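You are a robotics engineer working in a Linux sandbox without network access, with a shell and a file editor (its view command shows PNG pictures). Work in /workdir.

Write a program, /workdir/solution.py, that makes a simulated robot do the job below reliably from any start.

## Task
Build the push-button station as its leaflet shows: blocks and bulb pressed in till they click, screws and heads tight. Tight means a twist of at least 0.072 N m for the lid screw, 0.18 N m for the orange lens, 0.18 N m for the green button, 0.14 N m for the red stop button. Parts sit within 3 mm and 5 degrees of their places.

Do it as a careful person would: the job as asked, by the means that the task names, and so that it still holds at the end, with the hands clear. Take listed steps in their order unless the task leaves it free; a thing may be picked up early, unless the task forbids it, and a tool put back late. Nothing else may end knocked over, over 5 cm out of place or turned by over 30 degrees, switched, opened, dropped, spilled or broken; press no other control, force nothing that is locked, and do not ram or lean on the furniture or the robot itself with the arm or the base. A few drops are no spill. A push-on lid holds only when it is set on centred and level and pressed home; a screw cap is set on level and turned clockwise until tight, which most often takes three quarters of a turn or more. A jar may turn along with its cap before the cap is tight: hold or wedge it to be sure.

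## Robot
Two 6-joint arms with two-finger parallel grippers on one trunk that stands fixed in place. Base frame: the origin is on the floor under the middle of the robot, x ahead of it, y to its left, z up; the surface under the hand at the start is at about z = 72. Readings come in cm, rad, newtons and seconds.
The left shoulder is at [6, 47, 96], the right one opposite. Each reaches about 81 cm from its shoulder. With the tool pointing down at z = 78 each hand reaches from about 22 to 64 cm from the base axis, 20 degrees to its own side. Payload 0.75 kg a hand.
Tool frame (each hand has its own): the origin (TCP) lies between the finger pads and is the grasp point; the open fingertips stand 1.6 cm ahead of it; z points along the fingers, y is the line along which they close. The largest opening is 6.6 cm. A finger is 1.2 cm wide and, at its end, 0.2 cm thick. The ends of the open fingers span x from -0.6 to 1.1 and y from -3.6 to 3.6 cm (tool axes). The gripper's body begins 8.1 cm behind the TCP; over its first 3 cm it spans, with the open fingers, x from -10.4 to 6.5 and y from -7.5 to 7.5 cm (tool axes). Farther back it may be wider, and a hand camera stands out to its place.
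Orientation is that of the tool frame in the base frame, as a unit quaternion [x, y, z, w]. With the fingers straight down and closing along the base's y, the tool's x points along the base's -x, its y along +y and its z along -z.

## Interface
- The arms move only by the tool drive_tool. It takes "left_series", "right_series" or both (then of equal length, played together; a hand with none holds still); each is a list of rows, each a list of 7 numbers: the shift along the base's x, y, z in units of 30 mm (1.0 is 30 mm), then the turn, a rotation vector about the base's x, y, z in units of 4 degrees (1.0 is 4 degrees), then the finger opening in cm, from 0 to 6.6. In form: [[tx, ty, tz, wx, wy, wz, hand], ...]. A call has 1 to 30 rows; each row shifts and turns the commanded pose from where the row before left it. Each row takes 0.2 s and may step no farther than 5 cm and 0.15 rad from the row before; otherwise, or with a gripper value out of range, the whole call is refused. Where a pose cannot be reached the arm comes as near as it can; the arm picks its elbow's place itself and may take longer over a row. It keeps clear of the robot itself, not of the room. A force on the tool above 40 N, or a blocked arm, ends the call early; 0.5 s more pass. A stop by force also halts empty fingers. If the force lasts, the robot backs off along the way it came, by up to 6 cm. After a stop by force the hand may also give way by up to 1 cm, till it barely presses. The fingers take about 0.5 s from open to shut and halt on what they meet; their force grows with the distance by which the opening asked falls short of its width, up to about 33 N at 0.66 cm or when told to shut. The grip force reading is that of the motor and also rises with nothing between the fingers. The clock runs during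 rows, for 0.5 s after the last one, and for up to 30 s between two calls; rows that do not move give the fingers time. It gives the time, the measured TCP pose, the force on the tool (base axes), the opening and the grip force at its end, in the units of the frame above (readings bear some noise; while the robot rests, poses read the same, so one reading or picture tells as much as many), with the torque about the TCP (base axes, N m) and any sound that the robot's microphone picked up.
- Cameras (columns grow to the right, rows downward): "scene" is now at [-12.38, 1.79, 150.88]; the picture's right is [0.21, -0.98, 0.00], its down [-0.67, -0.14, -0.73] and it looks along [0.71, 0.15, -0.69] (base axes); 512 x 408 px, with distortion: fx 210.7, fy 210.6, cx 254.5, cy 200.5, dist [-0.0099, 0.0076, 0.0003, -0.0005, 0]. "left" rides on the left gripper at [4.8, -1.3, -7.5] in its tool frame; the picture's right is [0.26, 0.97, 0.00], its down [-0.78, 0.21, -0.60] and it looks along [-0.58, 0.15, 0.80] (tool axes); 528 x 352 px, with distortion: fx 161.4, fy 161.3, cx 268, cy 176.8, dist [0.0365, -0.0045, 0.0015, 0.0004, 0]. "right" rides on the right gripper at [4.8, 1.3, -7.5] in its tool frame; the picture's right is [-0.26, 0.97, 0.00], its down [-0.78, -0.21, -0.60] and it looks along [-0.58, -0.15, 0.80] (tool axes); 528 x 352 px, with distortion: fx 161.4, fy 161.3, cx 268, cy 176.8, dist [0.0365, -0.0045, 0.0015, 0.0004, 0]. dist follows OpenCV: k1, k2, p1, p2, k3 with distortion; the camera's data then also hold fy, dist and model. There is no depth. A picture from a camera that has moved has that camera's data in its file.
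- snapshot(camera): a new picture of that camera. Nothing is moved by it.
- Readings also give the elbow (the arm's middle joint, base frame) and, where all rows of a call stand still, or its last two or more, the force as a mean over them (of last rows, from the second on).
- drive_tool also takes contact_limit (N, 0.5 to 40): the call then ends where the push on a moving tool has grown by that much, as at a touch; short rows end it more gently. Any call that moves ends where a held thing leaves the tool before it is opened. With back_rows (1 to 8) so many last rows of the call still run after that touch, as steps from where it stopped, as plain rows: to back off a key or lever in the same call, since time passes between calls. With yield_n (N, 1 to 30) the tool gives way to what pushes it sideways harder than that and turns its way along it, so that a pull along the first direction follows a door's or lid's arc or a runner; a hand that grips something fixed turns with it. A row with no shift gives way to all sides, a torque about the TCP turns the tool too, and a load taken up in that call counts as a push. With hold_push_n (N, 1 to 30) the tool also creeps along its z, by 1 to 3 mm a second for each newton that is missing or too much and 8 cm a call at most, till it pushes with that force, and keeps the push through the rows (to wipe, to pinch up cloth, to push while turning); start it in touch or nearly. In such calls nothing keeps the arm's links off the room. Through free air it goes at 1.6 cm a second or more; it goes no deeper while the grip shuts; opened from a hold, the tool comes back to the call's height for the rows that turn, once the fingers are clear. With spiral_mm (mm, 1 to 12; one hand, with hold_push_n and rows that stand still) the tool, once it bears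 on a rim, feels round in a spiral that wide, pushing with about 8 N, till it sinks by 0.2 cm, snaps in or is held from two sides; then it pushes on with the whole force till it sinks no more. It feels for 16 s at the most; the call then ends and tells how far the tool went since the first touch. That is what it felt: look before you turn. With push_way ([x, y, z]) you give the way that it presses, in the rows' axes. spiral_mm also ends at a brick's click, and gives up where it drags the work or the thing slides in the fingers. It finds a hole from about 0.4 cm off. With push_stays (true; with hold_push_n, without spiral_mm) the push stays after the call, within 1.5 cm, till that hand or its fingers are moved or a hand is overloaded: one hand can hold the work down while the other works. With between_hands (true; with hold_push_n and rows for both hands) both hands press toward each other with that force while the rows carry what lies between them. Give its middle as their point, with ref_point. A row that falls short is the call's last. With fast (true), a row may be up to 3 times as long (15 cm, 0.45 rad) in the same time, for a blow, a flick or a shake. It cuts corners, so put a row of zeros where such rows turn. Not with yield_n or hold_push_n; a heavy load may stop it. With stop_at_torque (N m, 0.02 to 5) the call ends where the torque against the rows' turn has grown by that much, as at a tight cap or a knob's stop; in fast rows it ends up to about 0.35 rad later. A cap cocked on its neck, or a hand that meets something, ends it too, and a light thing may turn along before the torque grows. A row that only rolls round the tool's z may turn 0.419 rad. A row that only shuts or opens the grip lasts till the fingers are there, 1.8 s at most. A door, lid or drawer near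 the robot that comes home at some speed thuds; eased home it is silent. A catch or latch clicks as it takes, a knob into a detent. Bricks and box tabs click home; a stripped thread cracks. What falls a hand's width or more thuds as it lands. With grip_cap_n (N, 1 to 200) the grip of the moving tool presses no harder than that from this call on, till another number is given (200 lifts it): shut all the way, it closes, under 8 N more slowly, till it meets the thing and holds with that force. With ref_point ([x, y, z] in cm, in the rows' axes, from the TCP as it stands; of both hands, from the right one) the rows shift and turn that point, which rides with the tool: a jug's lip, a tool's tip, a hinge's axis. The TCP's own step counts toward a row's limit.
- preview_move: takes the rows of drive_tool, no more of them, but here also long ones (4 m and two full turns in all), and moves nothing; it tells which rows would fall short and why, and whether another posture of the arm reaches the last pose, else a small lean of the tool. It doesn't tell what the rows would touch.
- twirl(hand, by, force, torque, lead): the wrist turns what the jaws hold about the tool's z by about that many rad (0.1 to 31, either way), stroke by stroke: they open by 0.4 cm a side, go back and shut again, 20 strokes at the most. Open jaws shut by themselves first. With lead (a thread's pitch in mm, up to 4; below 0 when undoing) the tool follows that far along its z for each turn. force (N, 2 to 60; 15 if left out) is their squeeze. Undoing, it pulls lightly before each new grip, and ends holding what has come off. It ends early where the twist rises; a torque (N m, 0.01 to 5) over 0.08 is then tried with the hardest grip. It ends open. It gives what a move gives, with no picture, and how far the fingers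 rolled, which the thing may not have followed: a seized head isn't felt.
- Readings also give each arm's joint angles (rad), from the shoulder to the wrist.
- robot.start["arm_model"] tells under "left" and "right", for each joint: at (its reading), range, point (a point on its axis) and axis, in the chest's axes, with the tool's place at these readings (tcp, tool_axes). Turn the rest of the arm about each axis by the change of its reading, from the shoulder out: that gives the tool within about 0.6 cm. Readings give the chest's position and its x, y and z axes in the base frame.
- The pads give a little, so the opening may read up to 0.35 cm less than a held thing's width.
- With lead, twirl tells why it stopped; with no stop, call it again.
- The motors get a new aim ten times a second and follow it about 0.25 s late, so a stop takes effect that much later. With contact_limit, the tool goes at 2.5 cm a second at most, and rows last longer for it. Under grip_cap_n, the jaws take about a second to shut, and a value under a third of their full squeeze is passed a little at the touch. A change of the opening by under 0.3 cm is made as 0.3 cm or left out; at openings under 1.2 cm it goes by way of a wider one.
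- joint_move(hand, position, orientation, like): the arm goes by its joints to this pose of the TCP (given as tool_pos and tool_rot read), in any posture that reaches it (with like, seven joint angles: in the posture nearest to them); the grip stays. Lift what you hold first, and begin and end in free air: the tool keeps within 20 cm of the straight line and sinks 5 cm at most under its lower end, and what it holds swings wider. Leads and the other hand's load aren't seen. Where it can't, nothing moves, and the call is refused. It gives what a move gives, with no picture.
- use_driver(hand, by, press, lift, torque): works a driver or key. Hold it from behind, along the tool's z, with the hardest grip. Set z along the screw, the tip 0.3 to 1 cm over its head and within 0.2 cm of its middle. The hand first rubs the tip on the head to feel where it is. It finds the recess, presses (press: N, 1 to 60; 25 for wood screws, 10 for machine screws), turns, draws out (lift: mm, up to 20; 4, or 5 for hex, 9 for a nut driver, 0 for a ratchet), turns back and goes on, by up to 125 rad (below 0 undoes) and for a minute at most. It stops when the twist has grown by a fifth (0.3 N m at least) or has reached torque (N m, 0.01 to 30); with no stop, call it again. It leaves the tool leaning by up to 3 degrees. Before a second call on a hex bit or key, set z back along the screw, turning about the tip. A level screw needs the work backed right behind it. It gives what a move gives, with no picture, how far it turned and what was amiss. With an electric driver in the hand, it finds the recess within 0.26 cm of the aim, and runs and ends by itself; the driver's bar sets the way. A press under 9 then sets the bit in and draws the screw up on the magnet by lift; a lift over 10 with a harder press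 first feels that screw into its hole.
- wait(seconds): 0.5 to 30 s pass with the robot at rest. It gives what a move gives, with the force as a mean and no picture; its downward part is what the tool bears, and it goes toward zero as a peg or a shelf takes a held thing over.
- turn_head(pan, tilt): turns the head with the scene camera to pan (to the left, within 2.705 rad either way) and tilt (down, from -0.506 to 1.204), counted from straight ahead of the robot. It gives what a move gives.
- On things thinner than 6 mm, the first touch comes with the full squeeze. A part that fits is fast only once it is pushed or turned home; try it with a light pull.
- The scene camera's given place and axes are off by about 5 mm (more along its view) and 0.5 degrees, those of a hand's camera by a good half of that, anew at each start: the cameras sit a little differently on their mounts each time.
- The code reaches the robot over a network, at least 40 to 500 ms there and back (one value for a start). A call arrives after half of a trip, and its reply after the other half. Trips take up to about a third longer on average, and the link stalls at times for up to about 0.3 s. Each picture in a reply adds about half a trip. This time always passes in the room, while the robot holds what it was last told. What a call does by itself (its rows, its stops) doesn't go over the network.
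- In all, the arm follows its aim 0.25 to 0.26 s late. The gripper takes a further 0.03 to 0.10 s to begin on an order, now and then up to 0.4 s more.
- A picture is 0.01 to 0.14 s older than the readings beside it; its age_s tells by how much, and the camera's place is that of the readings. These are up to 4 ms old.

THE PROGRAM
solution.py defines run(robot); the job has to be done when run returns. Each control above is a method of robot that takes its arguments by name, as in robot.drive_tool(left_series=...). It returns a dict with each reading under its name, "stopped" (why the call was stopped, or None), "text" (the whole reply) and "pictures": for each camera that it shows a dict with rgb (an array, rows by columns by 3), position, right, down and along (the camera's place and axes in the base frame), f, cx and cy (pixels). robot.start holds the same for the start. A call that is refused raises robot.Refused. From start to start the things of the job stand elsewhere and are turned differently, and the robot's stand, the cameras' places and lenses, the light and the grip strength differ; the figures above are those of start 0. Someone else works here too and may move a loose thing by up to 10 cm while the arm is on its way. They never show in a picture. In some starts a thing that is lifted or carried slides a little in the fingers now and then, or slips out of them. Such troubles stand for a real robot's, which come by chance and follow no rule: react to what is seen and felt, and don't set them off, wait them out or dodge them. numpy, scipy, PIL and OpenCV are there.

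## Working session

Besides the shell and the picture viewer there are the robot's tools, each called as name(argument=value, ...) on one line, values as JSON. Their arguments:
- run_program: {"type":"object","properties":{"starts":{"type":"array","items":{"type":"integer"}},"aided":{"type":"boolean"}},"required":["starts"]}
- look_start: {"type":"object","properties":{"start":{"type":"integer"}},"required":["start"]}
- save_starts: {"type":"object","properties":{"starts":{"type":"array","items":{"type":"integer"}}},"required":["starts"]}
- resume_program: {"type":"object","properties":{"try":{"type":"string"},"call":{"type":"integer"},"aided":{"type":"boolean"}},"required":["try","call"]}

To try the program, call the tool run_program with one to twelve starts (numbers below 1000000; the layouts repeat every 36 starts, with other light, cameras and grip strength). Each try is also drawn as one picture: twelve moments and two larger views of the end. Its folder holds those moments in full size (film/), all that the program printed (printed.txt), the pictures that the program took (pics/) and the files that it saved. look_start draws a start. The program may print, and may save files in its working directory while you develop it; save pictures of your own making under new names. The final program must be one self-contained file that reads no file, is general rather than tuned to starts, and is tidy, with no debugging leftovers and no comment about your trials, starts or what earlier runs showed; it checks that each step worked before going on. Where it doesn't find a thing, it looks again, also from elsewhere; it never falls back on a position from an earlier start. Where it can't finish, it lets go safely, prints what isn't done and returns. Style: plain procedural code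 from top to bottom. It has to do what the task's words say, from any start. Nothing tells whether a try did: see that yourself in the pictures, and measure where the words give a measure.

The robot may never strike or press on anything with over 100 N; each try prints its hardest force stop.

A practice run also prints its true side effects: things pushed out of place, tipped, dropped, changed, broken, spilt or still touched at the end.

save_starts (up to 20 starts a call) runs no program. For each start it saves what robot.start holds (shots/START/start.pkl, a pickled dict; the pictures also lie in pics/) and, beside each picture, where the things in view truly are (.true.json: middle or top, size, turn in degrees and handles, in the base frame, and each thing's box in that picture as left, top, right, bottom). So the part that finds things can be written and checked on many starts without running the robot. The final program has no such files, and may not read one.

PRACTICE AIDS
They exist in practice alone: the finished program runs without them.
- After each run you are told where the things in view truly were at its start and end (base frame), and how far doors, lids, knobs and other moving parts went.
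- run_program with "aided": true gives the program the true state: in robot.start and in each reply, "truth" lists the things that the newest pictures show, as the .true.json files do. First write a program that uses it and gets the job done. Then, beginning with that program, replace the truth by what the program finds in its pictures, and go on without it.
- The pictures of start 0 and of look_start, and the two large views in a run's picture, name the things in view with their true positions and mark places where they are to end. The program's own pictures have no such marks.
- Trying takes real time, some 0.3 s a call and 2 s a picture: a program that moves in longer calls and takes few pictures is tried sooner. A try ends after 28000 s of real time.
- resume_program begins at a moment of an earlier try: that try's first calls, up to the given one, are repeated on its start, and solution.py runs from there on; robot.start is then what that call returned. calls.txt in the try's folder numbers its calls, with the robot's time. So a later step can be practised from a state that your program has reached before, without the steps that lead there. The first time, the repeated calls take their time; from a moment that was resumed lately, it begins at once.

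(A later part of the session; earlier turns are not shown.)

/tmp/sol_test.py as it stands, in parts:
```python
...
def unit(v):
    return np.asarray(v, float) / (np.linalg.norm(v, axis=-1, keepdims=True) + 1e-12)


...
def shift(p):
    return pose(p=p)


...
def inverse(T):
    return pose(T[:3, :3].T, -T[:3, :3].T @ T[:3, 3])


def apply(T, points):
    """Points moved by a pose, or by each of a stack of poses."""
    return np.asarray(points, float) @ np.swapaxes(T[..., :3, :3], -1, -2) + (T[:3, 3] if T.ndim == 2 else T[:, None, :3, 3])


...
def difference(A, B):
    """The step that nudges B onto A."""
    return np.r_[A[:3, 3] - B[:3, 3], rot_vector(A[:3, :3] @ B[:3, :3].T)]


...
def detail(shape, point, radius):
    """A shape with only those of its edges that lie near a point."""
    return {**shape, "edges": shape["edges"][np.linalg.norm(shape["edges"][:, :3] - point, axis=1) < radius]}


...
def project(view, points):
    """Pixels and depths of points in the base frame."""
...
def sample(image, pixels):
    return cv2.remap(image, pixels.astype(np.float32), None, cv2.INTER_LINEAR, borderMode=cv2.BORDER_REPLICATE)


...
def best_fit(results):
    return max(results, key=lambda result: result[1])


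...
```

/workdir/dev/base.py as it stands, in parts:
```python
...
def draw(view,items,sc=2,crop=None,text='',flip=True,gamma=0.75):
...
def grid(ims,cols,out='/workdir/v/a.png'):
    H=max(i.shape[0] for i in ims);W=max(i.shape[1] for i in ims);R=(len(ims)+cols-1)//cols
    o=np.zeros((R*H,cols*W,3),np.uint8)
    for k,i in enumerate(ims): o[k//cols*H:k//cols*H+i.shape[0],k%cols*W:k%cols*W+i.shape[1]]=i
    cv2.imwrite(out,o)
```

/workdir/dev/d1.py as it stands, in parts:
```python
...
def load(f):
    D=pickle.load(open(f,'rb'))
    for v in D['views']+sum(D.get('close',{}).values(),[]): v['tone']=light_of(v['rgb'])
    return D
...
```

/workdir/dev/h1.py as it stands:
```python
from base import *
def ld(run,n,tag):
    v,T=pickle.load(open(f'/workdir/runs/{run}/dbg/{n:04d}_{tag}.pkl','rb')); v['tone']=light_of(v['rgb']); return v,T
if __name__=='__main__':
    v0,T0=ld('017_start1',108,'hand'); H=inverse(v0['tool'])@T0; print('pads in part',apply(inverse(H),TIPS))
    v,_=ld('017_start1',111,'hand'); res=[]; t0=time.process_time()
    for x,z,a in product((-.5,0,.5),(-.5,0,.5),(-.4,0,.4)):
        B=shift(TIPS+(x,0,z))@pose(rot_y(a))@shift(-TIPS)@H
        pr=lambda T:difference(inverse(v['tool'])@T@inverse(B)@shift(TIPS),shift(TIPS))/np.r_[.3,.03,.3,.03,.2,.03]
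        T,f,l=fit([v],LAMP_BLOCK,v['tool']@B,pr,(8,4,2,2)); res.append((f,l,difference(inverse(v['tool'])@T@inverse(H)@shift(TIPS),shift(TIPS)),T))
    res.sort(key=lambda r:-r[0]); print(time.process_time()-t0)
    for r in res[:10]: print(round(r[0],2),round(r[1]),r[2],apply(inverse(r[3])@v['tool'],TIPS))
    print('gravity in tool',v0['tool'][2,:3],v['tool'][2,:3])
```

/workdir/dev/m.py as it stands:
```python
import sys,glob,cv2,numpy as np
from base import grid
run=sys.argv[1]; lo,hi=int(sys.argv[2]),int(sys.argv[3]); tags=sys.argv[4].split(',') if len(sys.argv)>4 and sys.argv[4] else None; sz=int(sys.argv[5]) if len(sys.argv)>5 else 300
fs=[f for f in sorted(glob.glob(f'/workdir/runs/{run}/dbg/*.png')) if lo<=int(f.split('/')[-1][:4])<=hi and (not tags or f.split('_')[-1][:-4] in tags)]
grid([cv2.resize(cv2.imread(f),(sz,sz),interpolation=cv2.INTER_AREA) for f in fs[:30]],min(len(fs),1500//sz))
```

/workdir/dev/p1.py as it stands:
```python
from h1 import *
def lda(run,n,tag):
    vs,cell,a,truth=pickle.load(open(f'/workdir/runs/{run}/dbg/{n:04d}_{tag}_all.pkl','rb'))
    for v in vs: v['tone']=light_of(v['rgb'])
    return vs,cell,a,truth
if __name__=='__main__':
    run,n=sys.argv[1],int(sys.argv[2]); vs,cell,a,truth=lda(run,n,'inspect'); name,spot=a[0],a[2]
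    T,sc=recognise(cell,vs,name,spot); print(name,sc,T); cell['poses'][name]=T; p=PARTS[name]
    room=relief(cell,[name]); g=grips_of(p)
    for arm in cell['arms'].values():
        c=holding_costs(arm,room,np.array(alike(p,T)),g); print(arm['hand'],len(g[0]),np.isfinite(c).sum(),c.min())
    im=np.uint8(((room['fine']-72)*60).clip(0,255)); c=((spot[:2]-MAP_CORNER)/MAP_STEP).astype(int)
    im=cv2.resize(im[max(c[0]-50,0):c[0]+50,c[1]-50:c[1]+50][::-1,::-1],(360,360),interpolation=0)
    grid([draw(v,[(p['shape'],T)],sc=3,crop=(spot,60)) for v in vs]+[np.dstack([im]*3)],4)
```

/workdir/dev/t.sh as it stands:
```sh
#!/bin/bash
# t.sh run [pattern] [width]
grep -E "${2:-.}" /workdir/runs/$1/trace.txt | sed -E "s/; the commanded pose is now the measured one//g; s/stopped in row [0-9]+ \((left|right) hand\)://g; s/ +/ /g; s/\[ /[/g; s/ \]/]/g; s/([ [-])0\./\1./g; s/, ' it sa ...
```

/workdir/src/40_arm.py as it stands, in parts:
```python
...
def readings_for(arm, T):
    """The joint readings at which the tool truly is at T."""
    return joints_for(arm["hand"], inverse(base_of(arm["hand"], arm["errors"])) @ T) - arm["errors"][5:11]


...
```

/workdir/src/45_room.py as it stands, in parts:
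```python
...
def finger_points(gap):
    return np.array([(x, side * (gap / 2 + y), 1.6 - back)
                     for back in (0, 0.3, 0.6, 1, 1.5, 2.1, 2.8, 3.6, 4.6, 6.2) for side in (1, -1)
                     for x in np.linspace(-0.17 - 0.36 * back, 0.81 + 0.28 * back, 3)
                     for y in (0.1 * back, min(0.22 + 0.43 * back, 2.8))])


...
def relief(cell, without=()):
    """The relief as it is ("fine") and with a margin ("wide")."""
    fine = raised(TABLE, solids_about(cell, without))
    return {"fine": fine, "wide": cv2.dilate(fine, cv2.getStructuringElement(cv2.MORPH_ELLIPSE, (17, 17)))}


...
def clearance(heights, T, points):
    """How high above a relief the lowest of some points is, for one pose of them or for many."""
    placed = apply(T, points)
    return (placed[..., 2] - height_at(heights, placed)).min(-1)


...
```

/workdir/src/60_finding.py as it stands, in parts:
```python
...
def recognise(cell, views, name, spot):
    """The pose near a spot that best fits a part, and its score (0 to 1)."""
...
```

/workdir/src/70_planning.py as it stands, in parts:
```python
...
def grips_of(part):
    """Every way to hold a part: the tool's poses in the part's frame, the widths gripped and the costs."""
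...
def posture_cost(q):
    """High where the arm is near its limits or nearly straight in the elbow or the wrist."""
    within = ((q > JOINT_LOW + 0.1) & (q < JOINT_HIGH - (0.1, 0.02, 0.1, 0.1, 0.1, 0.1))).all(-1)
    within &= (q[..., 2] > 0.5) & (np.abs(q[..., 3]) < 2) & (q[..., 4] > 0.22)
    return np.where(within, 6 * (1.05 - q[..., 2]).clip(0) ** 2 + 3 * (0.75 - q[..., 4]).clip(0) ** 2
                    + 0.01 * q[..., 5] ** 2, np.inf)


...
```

View /workdir/v/a.png

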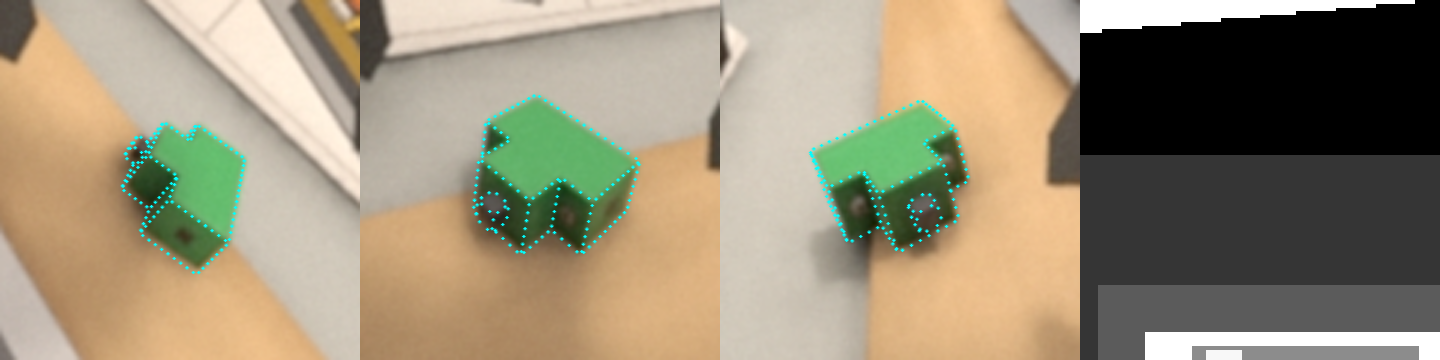

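```bash
cd /workdir/dev; ls; cat p2.py; cat > /tmp/a.py <<'EOF'
from p1 import *
vs,cell,a,truth=lda('034_start0',194,'inspect'); name,spot=a[0],a[2]
T0,sc=recognise(cell,vs,name,spot); p=PARTS[name]; room=relief(cell,[name]); G,W,C=grips_of(p)
for arm in cell['arms'].values():
  for g,w in zip(G,W):
    T=T0@g
    if T[2,2]<-0.3 and abs(T[2,1])<.6:
        q=readings_for(arm,T)
        if q[2]>0.3: print(arm['hand'],w,T[:3,2],T[2,0].round(2),q,posture_cost(q).round(2),clearance(room['fine'],T,np.vstack([finger_points(w+.1),finger_points(w+.6)])).round(2),clearance(room['wide'],T,BODY_POINTS).round(2),clearance(room['fine'],T,BODY_POINTS).round(2))
EOF
python - < /tmp/a.py; grep -h "PLAN green" ../runs/*start0/trace.txt
```

```text
__pycache__
a1.py
a2.py
a3.py
a4.py
a5.py
a6.py
a7.py
ba.py
base.py
build.py
c1.py
cell_13.pkl
cell_24.pkl
cell_32.pkl
cov.py
cs_black plate.pkl
cs_red plate.pkl
cs_white plate.pkl
d1.py
d2.py
d3.py
d4.py
d5.py
d6.py
d7.py
d8.py
devrun.py
dim.py
dims2.json
dims_new.json
e1.py
ed.py
ex.py
f1.py
f2.py
h1.py
h2.py
kin.py
l1.py
l2.py
m.py
mdl.py
mont.py
ov.py
p1.py
p2.py
p3.py
p4.py
rs.py
rs2.py
s1.py
s2.py
s3.py
s4.py
s5.py
s6.py
show.py
shp.py
t.sh
tr.py
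tr2.py
tr3.py
z1.py
from p1 import *
run=sys.argv[1]; ims=[]
for n in sys.argv[2:]:
    vs,cell,a,truth=lda(run,int(n),'inspect'); name,spot=a[0],a[2]; p=PARTS[name]
    T,sc=recognise(cell,vs,name,spot); print(n,name,sc,spot)
    for v in vs:
        ims.append(draw(v,[] if T is None else [(p['shape'],T)],sc=2,crop=(spot,60)))
    for v in vs:
        t=tints(cell,v); ims.append(draw({**v,'rgb':np.dstack([t[p['colour']],t['steel']//2,t['open']//3])},[],sc=2,crop=(spot,60)))
grid(ims,6)
left 1.78 [ 0.239 -0.596 -0.766] 0.64 [0.518 1.251 0.645 0.69  0.761 2.182] inf 0.29 0.01 1.14
left 1.78 [ 0.239 -0.596 -0.766] -0.64 [ 0.523  1.271  0.589  0.666  0.788 -0.925] inf 0.29 1.11 1.11
left 1.78 [ 0.286 -0.71  -0.643] 0.77 [0.491 1.199 0.851 1.107 0.608 1.766] 0.33 0.27 -2.13 -1.34
left 1.78 [ 0.286 -0.71  -0.643] -0.77 [ 0.495  1.203  0.825  1.078  0.617 -1.339] inf 0.27 -0.81 1.35
left 1.78 [ 0.324 -0.803 -0.5  ] 0.87 [0.468 1.209 0.951 1.571 0.606 1.309] inf 0.26 -4.26 -3.76
left 1.78 [ 0.324 -0.803 -0.5  ] -0.87 [ 0.472  1.204  0.939  1.548  0.605 -1.803] inf 0.26 -2.77 -0.4
left 1.78 [ 0.353 -0.871 -0.343] 0.94 [0.453 1.267 0.963 1.916 0.704 0.984] inf -0.39 -9.06 -6.11
left 1.78 [ 0.353 -0.871 -0.343] 0.94 [0.451 1.259 0.978 1.922 0.708 0.974] inf -0.32 -8.98 -6.04
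left 1.78 [ 0.353 -0.871 -0.343] -0.94 [ 0.456  1.256  0.963  1.905  0.699 -2.142] inf 0.07 -4.79 -4.79
left 1.78 [ 0.353 -0.871 -0.343] -0.94 [ 0.453  1.248  0.978  1.911  0.703 -2.151] inf 0.15 -4.72 -2.35
left 3.78 [ 0.239 -0.596 -0.766] 0.64 [0.535 1.42  0.305 0.594 0.897 2.328] inf 0.14 -1.97 -0.16
left 3.78 [ 0.239 -0.596 -0.766] 0.64 [0.534 1.386 0.368 0.607 0.872 2.307] inf 0.31 -0.46 0.0
left 3.78 [ 0.286 -0.71  -0.643] 0.77 [0.51  1.279 0.687 1.002 0.641 1.904] inf 0.14 -4.43 -2.27
left 3.78 [ 0.286 -0.71  -0.643] 0.77 [0.508 1.267 0.707 1.012 0.637 1.891] inf 0.28 -4.29 -2.13
left 3.78 [ 0.286 -0.71  -0.643] -0.77 [ 0.514  1.288  0.651  0.971  0.655 -1.197] inf 0.14 -1.41 -0.95
left 3.78 [ 0.286 -0.71  -0.643] -0.77 [ 0.512  1.275  0.673  0.981  0.65  -1.211] inf 0.28 -1.27 -0.81
left 3.78 [ 0.324 -0.803 -0.5  ] 0.87 [0.488 1.273 0.815 1.472 0.598 1.441] inf 0.17 -6.81 -4.38
left 3.78 [ 0.324 -0.803 -0.5  ] 0.87 [0.486 1.262 0.833 1.483 0.598 1.427] inf 0.28 -6.7 -4.27
left 3.78 [ 0.324 -0.803 -0.5  ] -0.87 [ 0.492  1.27   0.8    1.447  0.598 -1.668] inf 0.17 -3.34 -2.88
left 3.78 [ 0.324 -0.803 -0.5  ] -0.87 [ 0.49   1.259  0.819  1.458  0.598 -1.683] inf 0.28 -3.23 -2.77
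left 3.78 [ 0.353 -0.871 -0.343] 0.94 [0.472 1.316 0.851 1.856 0.674 1.075] inf -0.39 -9.06 -9.06
left 3.78 [ 0.353 -0.871 -0.343] 0.94 [0.47  1.307 0.869 1.865 0.678 1.062] inf -0.31 -8.98 -6.61
left 3.78 [ 0.353 -0.871 -0.343] -0.94 [ 0.475  1.306  0.851  1.844  0.67  -2.049] inf 0.08 -5.27 -4.79
left 3.78 [ 0.353 -0.871 -0.343] -0.94 [ 0.472  1.296  0.868  1.853  0.673 -2.062] inf 0.15 -5.18 -4.72
right 2.14 [ 0.868  0.354 -0.347] -0.94 [ 0.835  1.276  0.921 -2.024  0.489  2.273] inf -0.04 -6.14 -5.62
right 2.14 [ 0.868  0.354 -0.347] -0.94 [ 0.837  1.267  0.939 -2.036  0.494  2.288] inf -3.05 -5.55 -5.54
right 2.14 [ 0.868  0.354 -0.347] 0.94 [ 0.837  1.286  0.924 -2.043  0.496 -0.846] inf -3.59 -9.88 -9.88
right 2.14 [ 0.868  0.354 -0.347] 0.94 [ 0.839  1.277  0.942 -2.055  0.501 -0.831] inf -3.52 -9.81 -9.8
right 2.14 [ 0.799  0.326 -0.505] -0.86 [ 0.824  1.235  0.875 -1.465  0.386  1.723] inf 0.27 -3.6 -3.6
right 2.14 [ 0.799  0.326 -0.505] 0.86 [ 0.826  1.238  0.892 -1.511  0.387 -1.367] inf -2.38 -7.52 -7.52
right 2.14 [ 0.706  0.288 -0.647] -0.76 [ 0.808  1.259  0.714 -0.752  0.473  1.011] inf 0.28 -1.64 -1.63
right 2.14 [ 0.706  0.288 -0.647] 0.76 [ 0.811  1.249  0.751 -0.795  0.455 -2.081] inf -1.26 -5.1 -4.71
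right 2.14 [ 0.591  0.242 -0.769] 0.64 [ 0.792  1.374  0.4   -0.359  0.757 -2.526] inf 0.31 -2.62 -2.62
right 3.78 [ 0.868  0.354 -0.347] -0.94 [ 0.836  1.357  0.742 -1.843  0.452  2.07 ] inf 0.08 -6.15 -3.23
right 3.78 [ 0.868  0.354 -0.347] -0.94 [ 0.838  1.345  0.766 -1.863  0.457  2.095] inf 0.03 -6.08 -4.94
right 3.78 [ 0.868  0.354 -0.347] 0.94 [ 0.838  1.366  0.747 -1.867  0.458 -1.043] inf -0.38 -10.41 -9.88
right 3.78 [ 0.868  0.354 -0.347] 0.94 [ 0.84   1.354  0.771 -1.887  0.463 -1.02 ] inf -0.32 -9.81 -9.81
right 3.78 [ 0.799  0.326 -0.505] -0.86 [ 0.824  1.342  0.651 -1.188  0.412  1.424] inf 0.15 -4.24 -3.72
right 3.78 [ 0.799  0.326 -0.505] -0.86 [ 0.825  1.327  0.678 -1.215  0.409  1.454] inf 0.26 -4.13 -3.61
right 3.78 [ 0.799  0.326 -0.505] 0.86 [ 0.826  1.34   0.676 -1.239  0.406 -1.661] inf 0.15 -7.64 -7.64
right 3.78 [ 0.799  0.326 -0.505] 0.86 [ 0.828  1.326  0.702 -1.266  0.404 -1.632] inf 0.26 -7.53 -7.53
right 3.78 [ 0.706  0.288 -0.647] -0.76 [ 0.808  1.448  0.327 -0.548  0.628  0.774] inf 0.13 -2.31 -1.18
right 3.78 [ 0.706  0.288 -0.647] -0.76 [ 0.809  1.413  0.394 -0.575  0.602  0.806] inf 0.27 -2.17 -1.65
right 3.78 [ 0.706  0.288 -0.647] 0.76 [ 0.811  1.404  0.434 -0.603  0.578 -2.301] inf 0.13 -5.25 -5.25
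right 3.78 [ 0.706  0.288 -0.647] 0.76 [ 0.812  1.381  0.477 -0.623  0.562 -2.277] inf 0.27 -5.11 -5.11
[124 239s] PLAN green switch block left True 3.836 1.78 [ 0.291 -0.709 -0.643] [-0.003 -0.643 -0.766]
[346 665s] PLAN green button right True 0.077 3.0 [-0.158  0.072 -0.985] [ 0.111  0.134 -0.985]
```

```bash
cd /workdir/dev; head -30 p3.py; head -20 p4.py; python - <<'EOF'
import json,glob,numpy as np
rows=[]
for s in range(36):
    seen={}
    for f in glob.glob(f'/workdir/shots/{s}/**/*.true.json',recursive=True):
        d=json.load(open(f)); d=d if isinstance(d,list) else d.get('things',d)
        for t in d: seen[t['name']]=t
    for n,t in seen.items():
        c=np.array(t['centre']); r=min(np.hypot(c[0]-6,c[1]-y) for y in (47,-47))
        if r>61 and not any(k in n for k in('case','board','driver','leaflet')): rows.append((round(r,1),s,n,t['centre'],t.get('size'),t['yaw']))
for r in sorted(rows)[::-1][:24]: print(r)
EOF
```

```text
from p1 import *
ims=[]
for run,n,tag in [('025_start13',137,'inspect'),('025_start13',177,'check')]:
    vs,cell,a,truth=lda(run,n,tag); _,T=ld(run,n,tag)
    for v in vs:
        ims.append(draw(v,[(PLATE,T)] if len(sys.argv)>1 else [],sc=5,crop=(apply(T,(-.6,0,.3)),37),gamma=.55))
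    v,T=ld(run,147 if tag=='inspect' else 154,'hand'); ims.append(draw(v,[(PLATE,T)] if len(sys.argv)>1 else [],sc=4,crop=(apply(T,(-.6,0,.3)),46),gamma=.55))
print(truth['red legend plate'])
grid(ims,4)
from dim import *
from p1 import lda
def mk(x0,x1,w,h,ro,ri,t,xb):
    rim, bore = circle(0, 0, ro, 40), circle(0, 0, ri, 40)
    ring = [hull([(*line[k - j], z) for line in (rim, bore) for j in (0, 2, 4) for z in (0, t)]) for k in range(0, 40, 4)]
    smooth=lambda s:{**s,'edges':s['edges'][np.abs(s['edges'][:,5])<.5]*np.r_[np.ones(12),0,1]}
    return join(box((x0, x1), (-w, w), (0, h), 0.2), filler((x1, xb), (-w, w), (0, t)), *ring,
                smooth(prism(rim,(0,t))), smooth(prism(bore[::-1],(0,t))),
                *[marking([(xb, 1.05 * side), (xb, w * side), (x1, w * side)], t, 0.2, False) for side in (1, -1)])
sets=close_sets('red plate')+close_sets('white plate')+close_sets('black plate')
for s in sets:
    if s[1][2,2]>.999: s[2]=near_pose(s[1],(.2,.2,.04),(.3,.3,5))
print(len(sets),np.round([fit(s[0],PLATE,s[1],s[2])[1] for s in sets],2))
p=refine(mk,[-2.9,-1.8,1.53,.85,1.57,1.14,.18,-1.19],sets,iters=8)
print(np.round([fit(s[0],mk(*p),s[1],s[2])[1] for s in sets],2))
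grid([draw(s[0][k],[(mk(*p),s[1])],sc=3,crop=(apply(s[1],(-.6,0,.3)),40)) for s in sets[::2] for k in (0,2)],6)
(np.float64(71.4), 28, 'green switch block', [60.7, 1.1, 73.8], [1.8, 3.8, 3.8], 87.0)
(np.float64(71.2), 0, 'green switch block', [61.7, 2.7, 73.8], [1.8, 3.8, 3.8], -10.0)
(np.float64(69.3), 4, 'green switch block', [61.3, 5.3, 73.8], [1.8, 3.8, 3.8], -166.0)
(np.float64(68.9), 12, 'green switch block', [70.2, 22.1, 73.3], [1.8, 3.8, 3.8], 20.0)
(np.float64(68.2), 2, 'red switch block', [56.2, 0.9, 73.8], [1.8, 3.8, 3.8], -17.0)
(np.float64(68.1), 24, 'red switch block', [59.5, 4.8, 73.4], [1.8, 3.8, 3.8], 0.0)
(np.float64(68.0), 26, 'green switch block', [56.4, 1.3, 73.8], [1.8, 3.8, 3.8], -23.0)
(np.float64(67.9), 19, 'red switch block', [64.1, 11.8, 73.4], [1.8, 3.8, 3.8], -4.0)
(np.float64(67.9), 14, 'red switch block', [61.9, 8.4, 73.8], [1.8, 3.8, 3.8], 26.0)
(np.float64(67.6), 17, 'red switch block', [59.1, 5.2, 73.5], [1.8, 3.8, 3.8], 0.0)
(np.float64(67.3), 7, 'green switch block', [55.7, 1.6, 73.8], [1.8, 3.8, 3.8], 165.0)
(np.float64(67.0), 5, 'green switch block', [64.4, 14.2, 73.4], [1.8, 3.8, 3.8], -9.0)
(np.float64(66.9), 13, 'red switch block', [64.9, 15.3, 73.3], [1.8, 3.8, 3.8], -23.0)
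(np.float64(66.8), 34, 'red switch block', [63.7, 13.3, 73.5], [1.8, 3.8, 3.8], 0.0)
(np.float64(66.7), 6, 'red switch block', [61.2, 9.6, 73.8], [1.8, 3.8, 3.8], -8.0)
(np.float64(66.2), 1, 'green switch block', [56.1, -3.7, 73.8], [1.8, 3.8, 3.8], -89.0)
(np.float64(66.0), 18, 'red switch block', [57.8, 6.1, 73.8], [1.8, 3.8, 3.8], -18.0)
(np.float64(65.9), 25, 'green switch block', [60.8, 10.4, 73.8], [1.8, 3.8, 3.8], -161.0)
(np.float64(65.3), 19, 'green switch block', [64.4, 17.7, 73.3], [1.8, 3.8, 3.8], 0.0)
(np.float64(64.5), 3, 'green switch block', [58.8, 10.0, 73.8], [1.8, 3.8, 3.8], 33.0)
(np.float64(64.4), 27, 'green switch block', [55.3, -5.6, 73.8], [1.8, 3.8, 3.8], 151.0)
(np.float64(64.4), 23, 'green switch block', [58.5, 9.7, 73.7], [1.8, 3.8, 3.8], -6.0)
(np.float64(64.4), 15, 'green switch block', [60.1, 12.1, 73.8], [1.8, 3.8, 3.8], 165.0)
(np.float64(64.4), 12, 'red switch block', [67.0, 26.2, 73.8], [1.8, 3.8, 3.8], -6.0)
```

```bash
cd /workdir; dev/t.sh 034_start12 . 190 | awk -F'[[ ]' '$2>=1217 && $2<=1280'; echo; dev/t.sh 034_start34 . 190 | awk -F'[[ ]' '$2>=1222 && $2<=1262'; echo; for s in 9 12 34; do dev/t.sh 034_start$s 'slid|casegrip|berth' 150 | grep -v "has slid"; done; cd dev; python m.py 034_start12 1217 1300 '' 300
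```

```text
[1217 2519s] turned left screw .101 inf .02 [-1.8 -2. -1.8] [-.451 -.671 -1.091] []
[1218 2522s] SETBACK the left screw did not get tight
[1220 2523s] hand .214 .214 [.059 .052 -.17 -.001 .031 -.006] 2.44
[1220 2523s] slant [-.014 -.887 .016] [.008 -.008 -1.] [-.308 .281 15.096] 2.44
[1231 2548s] swung [.24 .19 -.05] [-.251 -.154 -.722 -.009 .04 -.015]
[1233 2549s] hand .195 .195 [.033 .063 -.243 .007 -.092 -.006] 2.44
[1233 2549s] slant [.031 -.139 -.037] [-.677 .064 -.733] [10.056 -.722 11.289] 2.44
[1246 2573s] swung [2.18 2.53 -2.34] [-.173 -.444 -1.736 -.039 .029 -.015]
[1248 2575s] hand .239 .239 [-.056 .032 -.014 .001 -.052 .008] 2.44
[1248 2575s] slant [.023 -.097 -.027] [-.709 .054 -.703] [10.524 -.542 10.855] 2.44
[1260 2594s] swung [1.39 1.8 -2.33] [-.275 -.505 -1.849 -.04 .03 -.011]
[1262 2596s] hand .22 .22 [.008 -.005 -.007 .02 .013 -.02] 2.44
[1262 2596s] slant [.05 -.035 -.058] [-.75 .097 -.655] [11.132 -1.157 10.155] 2.44
[1273 2614s] swung [3.38 2.69 -1.99] [-.191 -.493 -1.816 -.039 .029 -.015]
[1275 2616s] hand .231 .231 [.077 -.046 -.004 -.007 .052 -.005] 2.44
[1275 2616s] slant [.021 -.007 -.025] [-.77 .049 -.636] [11.451 -.499 9.865] 2.44
[1278 2627s] hand .156 .348 [.246 -.116 .705 -.004 -.479 -.015] 2.44
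[1278 2627s] SETBACK the screwdriver has slid in the fingers
[1280 2630s] hand .316 .316 [-.02 -.075 .099 -.038 .065 -.004] 2.44
[1280 2630s] slant [.013 -.39 -.015] [-.449 .022 -.893] [7.449 -.314 14.448] 2.44

[1222 2495s] turned left screw .13 .329 -.05 [1. 2.3 4.7] [-.024 .061 -.086] [(77.7, 106.0)]
[1223 2498s] slant [-.008 -.861 .009] [.037 -.012 -.999] [.084 .149 14.229] 2.71
[1234 2520s] swung [-.86 .22 7.59] [-.127 .097 -.391 -.006 .004 .004]
[1236 2522s] hand .536 .536 [-.113 -.055 -.302 .009 .023 .003] 2.69
[1236 2522s] slant [.002 -.01 -.003] [-.741 -.001 -.672] [10.603 -.046 9.191] 2.69
[1238 2528s] hand .576 .576 [-.023 .046 .06 -.021 -. -.015] 2.66
[1250 2550s] station .853 [.013 -.071 -.029 -. .002 -.001]
[1250 2550s] station .833 [.008 -.069 -.033 .003 .004 .002]
[1250 2550s] station .84 [.054 .025 -.017 .004 -.001 -.003]
[1250 2550s] check right screw .871 [-.013 .032 -.059 -.002 .001 -.001]
[1256 2564s] station .844 [-.014 .011 .005 . -.002 .001]
[1256 2564s] station .838 [.034 .006 -.067 .001 -.001 .004]
[1256 2564s] station .861 [-.007 .078 -.038 .006 -.001 .]
[1256 2564s] check left screw .752 [-.006 -.013 -.029 -.006 -.002 -.]
[1256 2564s] CHECKPOINT put the screwdriver back cpu 113 real 2541
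[1262 2578s] inspect screwdriver .426 [55.111 -15.909 74.431]
[1262 2578s] CHECKPOINT fit the black plate cpu 114 real 2550

[461 872s] berth [-8.3 -15. .] ['red stop button', 'orange lens', 'green button']
[562 1050s] casegrip left .026 5.78 [.002 -.178 -.984] [-.169 .528 -.148 .004 -.002 .008]
[562 1050s] slide [-12.155 -1.035 . . . .001] [-2.9 2.83 2.17] -.004
[563 1056s] slide [-1.821 -.557 . . . -.052] [7.2 -.3 -3.] -.042
[564 1057s] slide [-.502 -.129 . . . -.021] [6.3 -.5 -3.1] -.061
[565 1059s] slide [-.003 .053 . . . -.004] [8.1 -1.2 -3.] -.05
[569 1063s] slid [.195 -.04 -.005 -.005 -.002 .063] [-.247 .093 -.016 -. .001 -.001]
[569 1063s] CHECKPOINT slide the case to the right cpu 72 real 1057
[590 1089s] casegrip left .024 5.78 [.014 -.18 -.984] [-.065 .256 -.081 .007 .001 .008]
[590 1089s] slide [-.008 -13.825 . . . -.065] [-2.05 4.44 1.82] -.006
[591 1096s] slide [-1.039 -.964 . -. . -.017] [-1.2 11. .9] -.27
[592 1097s] slide [-.757 -.35 . . . -.018] [-.5 9. -1.1] -.27
[593 1098s] slide [-.747 -.322 . -. . -.017] [1.5 9.5 -.8] -.267
[594 1100s] slide [-.741 -.308 . -. . -.016] [1.6 10.3 2.] -.257
[595 1101s] slide [1.458 1.096 . . . .023] [1. 2.4 -5.6] -.234
[600 1107s] slid [-1.618 -.808 .053 -.005 . -.012] [.044 -.198 .002 -. . .]
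[600 1107s] SETBACK the case did not slide to its place
[624 1142s] casegrip right .015 5.81 [-.001 -.178 -.984] [-.041 .182 -.029 .001 .004 .02]
[624 1142s] slide [1.535 .56 -. . . .01] [.32 .78 3.92] .004
[625 1144s] slide [1.183 .265 . . -. .015] [-8.7 -8.7 2.4] -.027
[626 1145s] slide [.48 -.199 . . -. .008] [-9.3 -8.5 2.6] -.067
[627 1147s] slide [.482 -.2 . . -. .007] [-8. -4. 3.1] -.067
[628 1148s] slide [.428 -.186 . . -. -.003] [-9.3 -5. 5.2] -.07
[629 1149s] slide [.213 -.204 . . -. -.014] [-10.3 -5.1 1.5] -.064
[633 1154s] slid [-.271 .161 .03 -.001 -.002 -.005] [.083 -.051 .002 .001 -.001 .003]
[496 1022s] berth [-8.3 -12. .] ['red stop button', 'green button']
[566 1159s] casegrip right .095 5.8 [-.005 .341 -.94] [-.005 -.099 -.101 -.001 -.008 .004]
[566 1159s] slide [-12.167 -1.218 -. . . -.022] [-1.25 -2. 2.] .062
[567 1165s] slide [-1.603 .939 -. -. . .055] [7.3 .4 -3.3] .063
[568 1166s] slide [-.754 .664 -. -. . .029] [8.7 .6 -3.4] .065
[569 1168s] slide [-.157 .216 -. -. . .004] [7.2 -2.3 -2.2] .072
[573 1173s] slid [.518 -.168 .054 -. .004 -.052] [.005 -.007 -.022 -. .002 -.002]
[573 1173s] CHECKPOINT slide the case to the right cpu 69 real 1070
[591 1197s] casegrip right .026 5.8 [.011 .178 -.984] [-.25 -.341 -.118 -.002 -.004 -.005]
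[591 1197s] slide [-.176 -10.882 -. -. . .054] [-1.94 -3.81 3.21] .004
[592 1203s] slide [.657 -2.152 . -. . -.025] [1.6 6.7 -1.5] -.202
[593 1205s] slide [.251 -.641 . -. . -.019] [1.9 6.4 -1.2] -.204
[594 1206s] slide [.103 .016 . -. -. -.01] [1.9 6.4 -1.8] -.185
[598 1211s] slid [-.444 .401 .065 .001 -.001 -.001] [-.059 -.37 -.006 -.001 .001 .003]
[544 1105s] berth [-8.3 -22. .] ['red stop button', 'orange lens', 'green button']
[636 1280s] casegrip left .028 5.81 [. -.179 -.984] [-.19 .34 -.07 .005 -.004 .008]
[636 1280s] slide [-11.774 -.962 . . . -.009] [-.83 1.58 3.04] -.031
[637 1286s] slide [-1.789 -.745 . . . -.058] [8.3 1.4 -3.4] -.044
[638 1288s] slide [-.451 -.156 . . . -.016] [6. 1.6 -1.7] -.049
[639 1289s] slide [-.336 -.096 . . . -.011] [8.2 -.7 -2.3] -.053
[643 1294s] slid [.687 .071 .037 -.005 .002 .074] [-.068 .086 -.015 -. .001 -.002]
[643 1294s] CHECKPOINT slide the case to the right cpu 71 real 1166
[664 1330s] casegrip right .063 5.78 [-.02 .172 -.985] [-.215 -.369 -.064 -.001 -.011 -.007]
[664 1330s] slide [-1.585 -21. -. . -. -.079] [-3.7 -5.29 2.16] .036
[666 1340s] slide [.487 -1.536 -. -. -. -.014] [.5 6.1 -5.4] .007
[667 1342s] slide [.133 -.513 . -. -. -.016] [1. 6.9 -6.] -.006
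[668 1344s] slide [.061 .007 -. -. -. -.01] [.8 4.8 -5.8] .012
[672 1349s] slid [-.229 .504 .056 .003 .005 .004] [-.031 .08 -.012 -.001 . .006]
[1762 3595s] CHECKPOINT slide the case to the middle cpu 143 real 3652
[1780 3618s] casegrip right .055 5.78 [-.014 .176 -.984] [-.151 -.173 -.038 -. -.006 -.009]
[1780 3618s] slide [1.238 20.382 . -. -. -.071] [-1.03 -1.96 3.45] -.023
[1782 3628s] slide [-1.212 1.444 . . -. .017] [-4.7 -14.4 5.9] -.035
[1783 3630s] slide [-1.183 1.015 . . -. .022] [-2.5 -13.4 4.5] -.04
[1784 3632s] slide [-1.105 .617 . . -. .023] [. -15. 5.1] -.035
[1785 3634s] slide [.234 -.672 . . . .002] [2.3 -5.7 2.2] -.015
[1786 3635s] slide [.244 -.682 . . . .002] [6.8 -.9 6.4] -.001
[1791 3641s] slid [-.502 .532 .031 .002 .001 -.027] [.08 -.188 -.007 -. -.001 -.002]
[1810 3674s] casegrip left .028 5.78 [-.005 -.175 -.985] [-.183 .394 -.021 .007 -.004 .003]
[1810 3674s] slide [12.222 .405 -. -. . .035] [-1.62 2.68 3.02] .154
[1811 3680s] slide [1.598 1.583 -. -. -. .057] [-9.4 2.5 -1.2] .166
[1812 3682s] slide [.34 .724 -. -. -. .018] [-7.1 . -3.3] .181
[1813 3683s] slide [.345 .717 -. -. -. .019] [-7.3 -.8 -1.3] .184
[1814 3685s] slide [-.724 -.664 -. . -. -.016] [-2. -2.3 -4.5] .178
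[1815 3686s] slide [-.74 -.664 -. . -. -.016] [1.5 -1.7 3.3] .17
[1820 3693s] slid [.46 .666 .143 .001 .002 .015] [-.054 -.225 -.002 . -. .]
```

View /workdir/v/a.png

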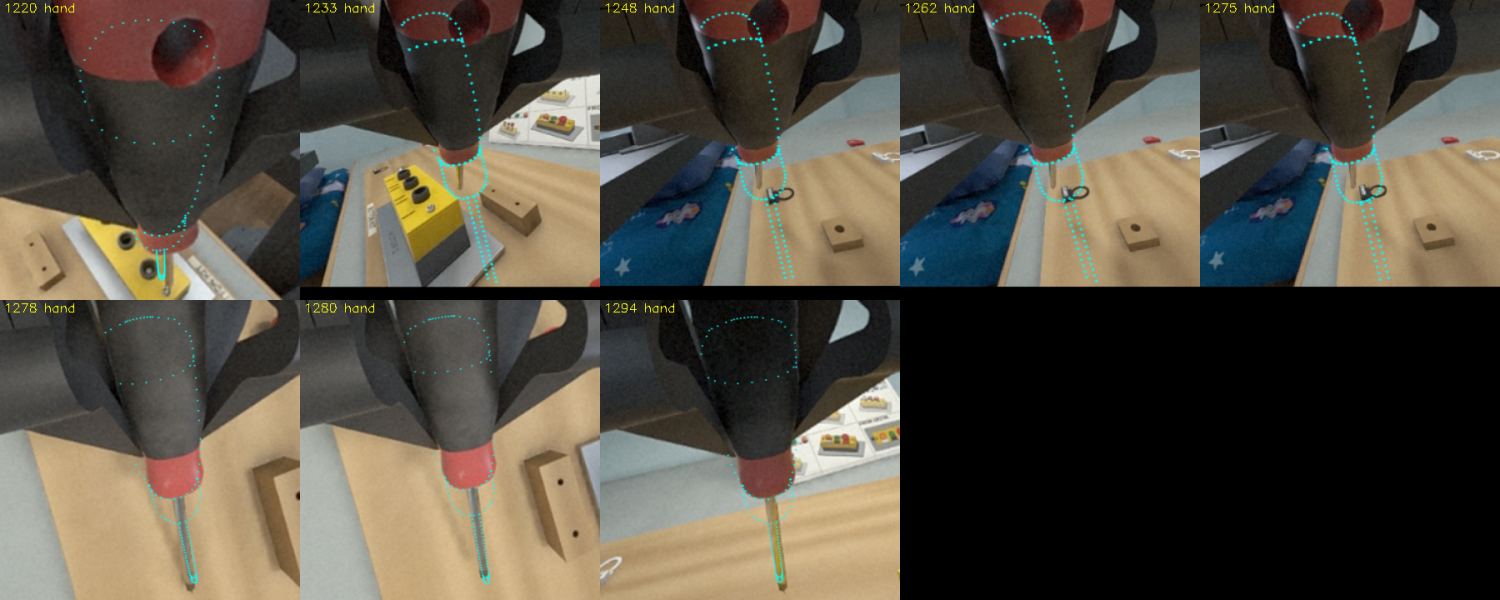

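```bash
cd /workdir/dev; python - <<'EOF'
from p1 import *
ims=[]
for run,n,tag in (('034_start9',765,'station'),('034_start9',678,'station'),('034_start12',1248,'hand'),('034_start12',573,'station'),('034_start34',643,'station'),('034_start9',569,'station')):
    v,T=ld(run,n,tag); ims.append(cv2.resize(draw(v,[],sc=2,text=f'{run} {n}'),None,fx=.7,fy=.7,interpolation=cv2.INTER_AREA))
grid(ims,2)
EOF
```

```text
(no output)
```

View /workdir/v/a.png

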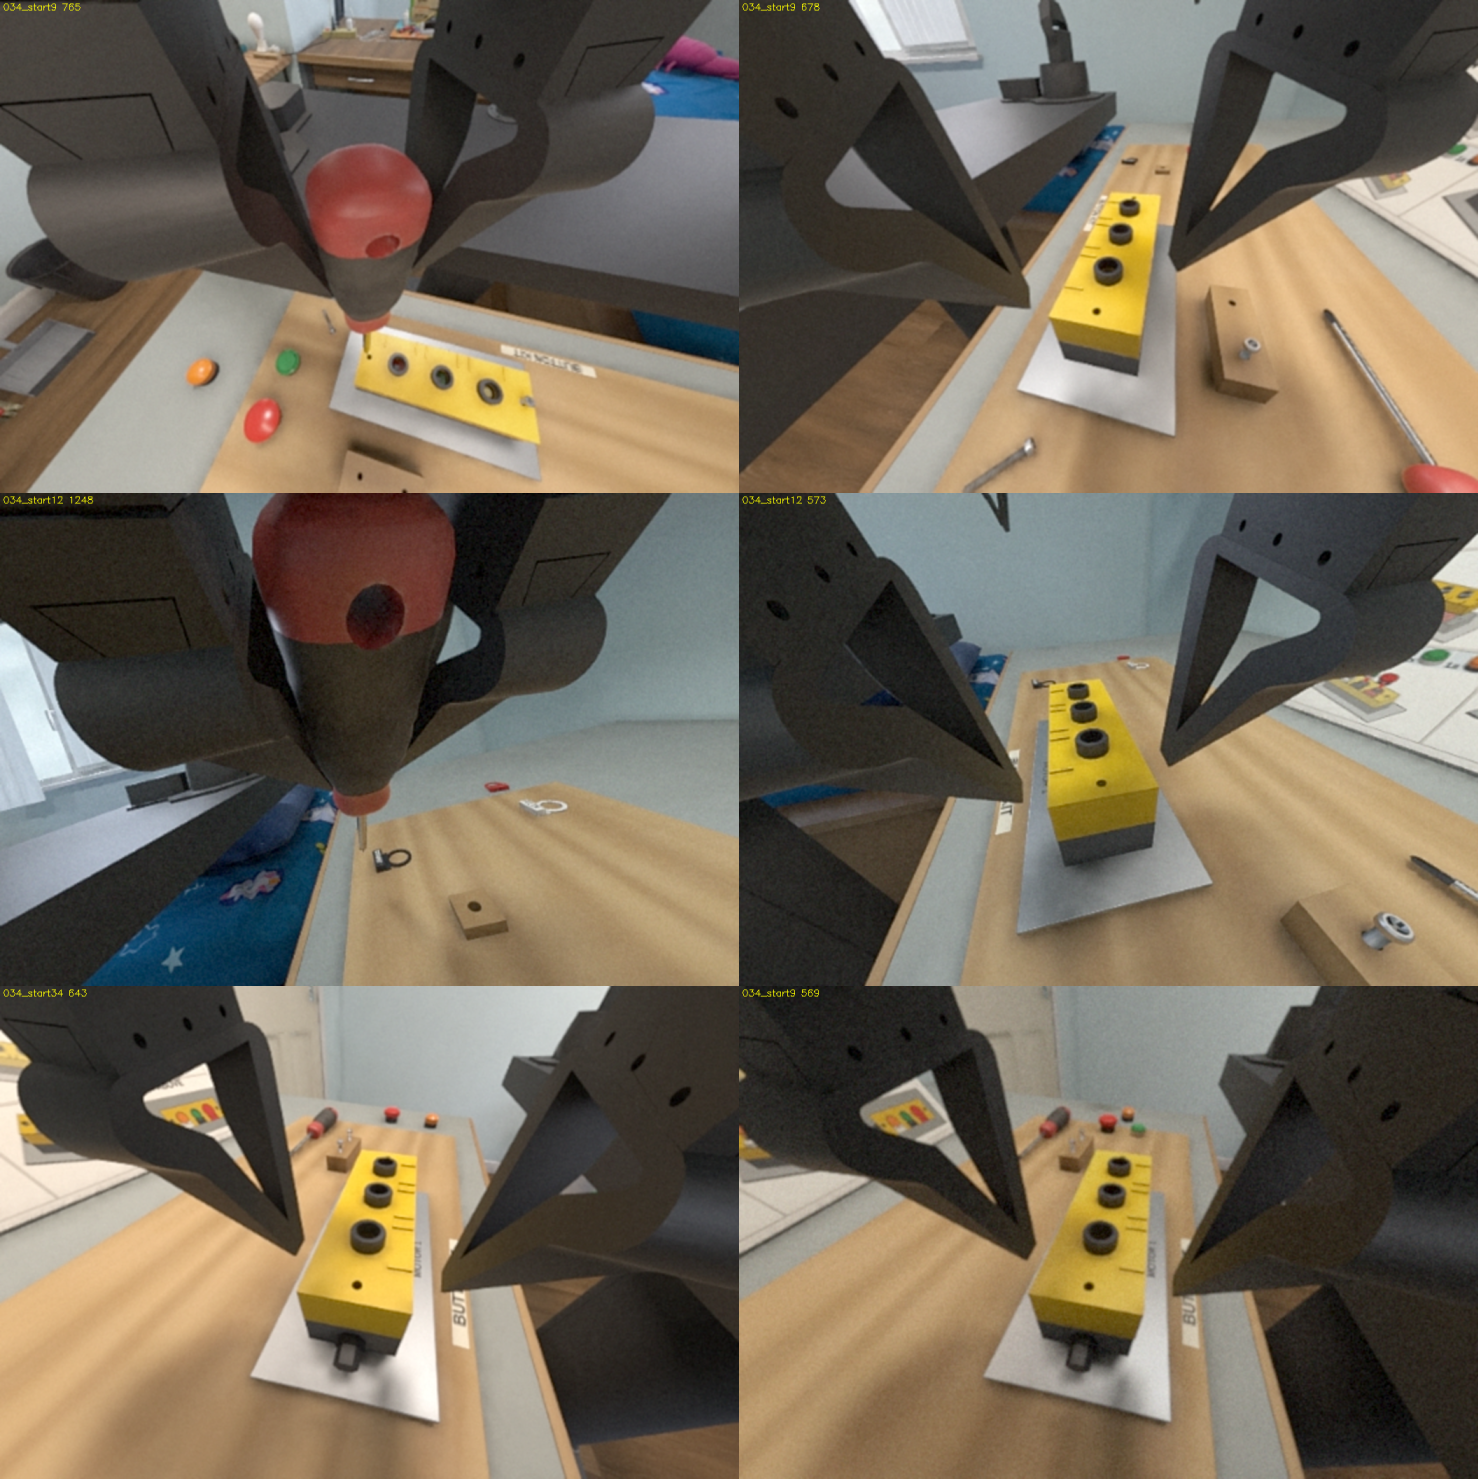

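```bash
cd /workdir/dev; cat > s7.py <<'EOF'
from h1 import *
def blade_end(view, T):
    """The pixel at which the screwdriver's blade stops standing out from both its sides."""
    point, back = project(view, apply(T, [0 * Z, 3 * Z]))[0]
    along = unit(point - back)
    steps = np.arange(-12, 14, 0.25)
    line = point + steps[None, :, None] * along
    left, middle, right = (sample(view["tone"], line + k * along[::-1] * (1, -1))[0] for k in (-4, 0, 4))
    contrast = np.sqrt(((middle - left) * (middle - right)).sum(1).clip(0))
    level = 0.5 * np.median(contrast[:20])
    return line[0, np.cumsum(contrast.clip(0, 2 * level) - level).argmax()], contrast
def fit_driver(view, in_hand, others):
    tool, pads = view["tool"], shift(PADS)
    def prior_for(start, end=None):
        def prior(T):
            held = difference(inverse(tool) @ T @ inverse(start) @ pads, pads) / (0.2, 0.1, 0.3, 0.04, 0.1, 0.02)
            return held if end is None else np.r_[held, (project(view, T[:3, 3])[0] - end) / 0.1]
        return prior
    T, found, _ = best_fit([fit([view], SCREWDRIVER, tool @ s, prior_for(s), (8, 4, 2, 2), others) for s in [in_hand @ shift(k * Z) for k in (0, 0.4)]])
    end, c = blade_end(view, T)
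    T2, found2, _ = fit([view], SCREWDRIVER, T, prior_for(inverse(tool) @ T, end), (4, 2, 2), others)
    return T, found, T2, found2, c
if __name__=='__main__':
  ims=[]
  run,lo,hi=sys.argv[1],int(sys.argv[2]),int(sys.argv[3])
  ns=[int(f.split('/')[-1][:4]) for f in sorted(glob.glob(f'/workdir/runs/{run}/dbg/*station.pkl'))]; ns=[n for n in ns if lo<=n<=hi]; z=None
  for n in ns:
    v,T0=ld(run,n,'hand'); H=inverse(v['tool'])@T0
    if z: H=H@shift((H[2,3]-z)*Z)
    T,f,T2,f2,c=fit_driver(v,H,[]); z=(inverse(v['tool'])@T2)[2,3]
    print(n,v['gap'],(inverse(v['tool'])@T0)[:3,3],(inverse(v['tool'])@T)[:3,3],round(f,2),(inverse(v['tool'])@T2)[:3,3],round(f2,2))
    ims.append(draw(v,[(detail(SCREWDRIVER,0,.1),T2)],sc=6,crop=(apply(T,0*Z),20),text=str(n)))
    ims.append(cv2.resize(draw(v,[(SCREWDRIVER,T2)],sc=2,crop=(apply(T,17.5*Z),120)),(240,240),interpolation=cv2.INTER_AREA))
  grid(ims[:36],6)
EOF
python s7.py 034_start12 730 1130
```

```text
730 3.06 [ 0.517  0.013 15.973] [ 0.518  0.016 15.971] 0.63 [ 0.658  0.046 15.977] 0.62
747 3.04 [ 1.328  0.007 15.861] [ 1.312  0.004 15.828] 0.65 [ 1.391  0.021 15.845] 0.65
785 3.01 [ 0.509  0.002 15.65 ] [ 0.506  0.007 15.648] 0.63 [ 0.619  0.032 15.652] 0.63
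801 3.01 [ 1.407  0.064 15.589] [ 1.408  0.064 15.589] 0.68 [ 1.435  0.072 15.588] 0.68
844 2.99 [ 0.431  0.011 15.346] [ 0.435  0.011 15.345] 0.65 [ 0.829  0.1   15.351] 0.56
862 2.97 [ 0.312 -0.181 15.202] [ 0.306 -0.188 15.2  ] 0.6 [ 1.836  0.16  15.199] 0.35
879 2.97 [ 0.425  0.104 15.182] [ 0.418  0.103 15.178] 0.62 [ 0.476  0.115 15.176] 0.62
892 2.85 [ 0.209 -0.173 15.427] [ 0.908  0.028 14.677] 0.62 [ 0.936  0.034 14.676] 0.61
909 2.76 [-0.074 -0.642 15.375] [ 0.765 -0.42  14.342] 0.57 [ 0.767 -0.42  14.342] 0.57
926 2.76 [ 0.048 -0.625 15.292] [ 0.833 -0.418 14.333] 0.64 [ 0.914 -0.404 14.332] 0.62
941 2.76 [ 0.152 -0.677 15.477] [ 1.013 -0.388 14.316] 0.62 [ 1.068 -0.379 14.314] 0.61
958 2.76 [ 0.114 -0.67  15.452] [ 1.042 -0.385 14.315] 0.61 [ 1.072 -0.38  14.314] 0.61
975 2.74 [ 1.079 -0.507 15.066] [ 1.734 -0.343 14.263] 0.59 [ 1.394 -0.407 14.277] 0.51
1034 2.65 [ 0.49  -0.006 15.158] [ 1.324  0.214 13.948] 0.61 [ 1.504  0.254 13.935] 0.57
1050 2.62 [ 0.269 -0.196 15.07 ] [ 1.443  0.176 13.882] 0.58 [ 1.512  0.191 13.929] 0.58
1068 2.62 [ 0.428 -0.511 15.048] [ 1.392 -0.248 13.928] 0.57 [ 1.497 -0.229 13.917] 0.59
1085 2.62 [ 0.581 -0.516 15.094] [ 1.589 -0.228 13.899] 0.58 [ 1.717 -0.207 13.894] 0.56
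1102 2.62 [ 1.028 -0.528 15.076] [ 2.171 -0.208 13.776] 0.59 [ 1.369 -0.358 13.824] 0.35
```

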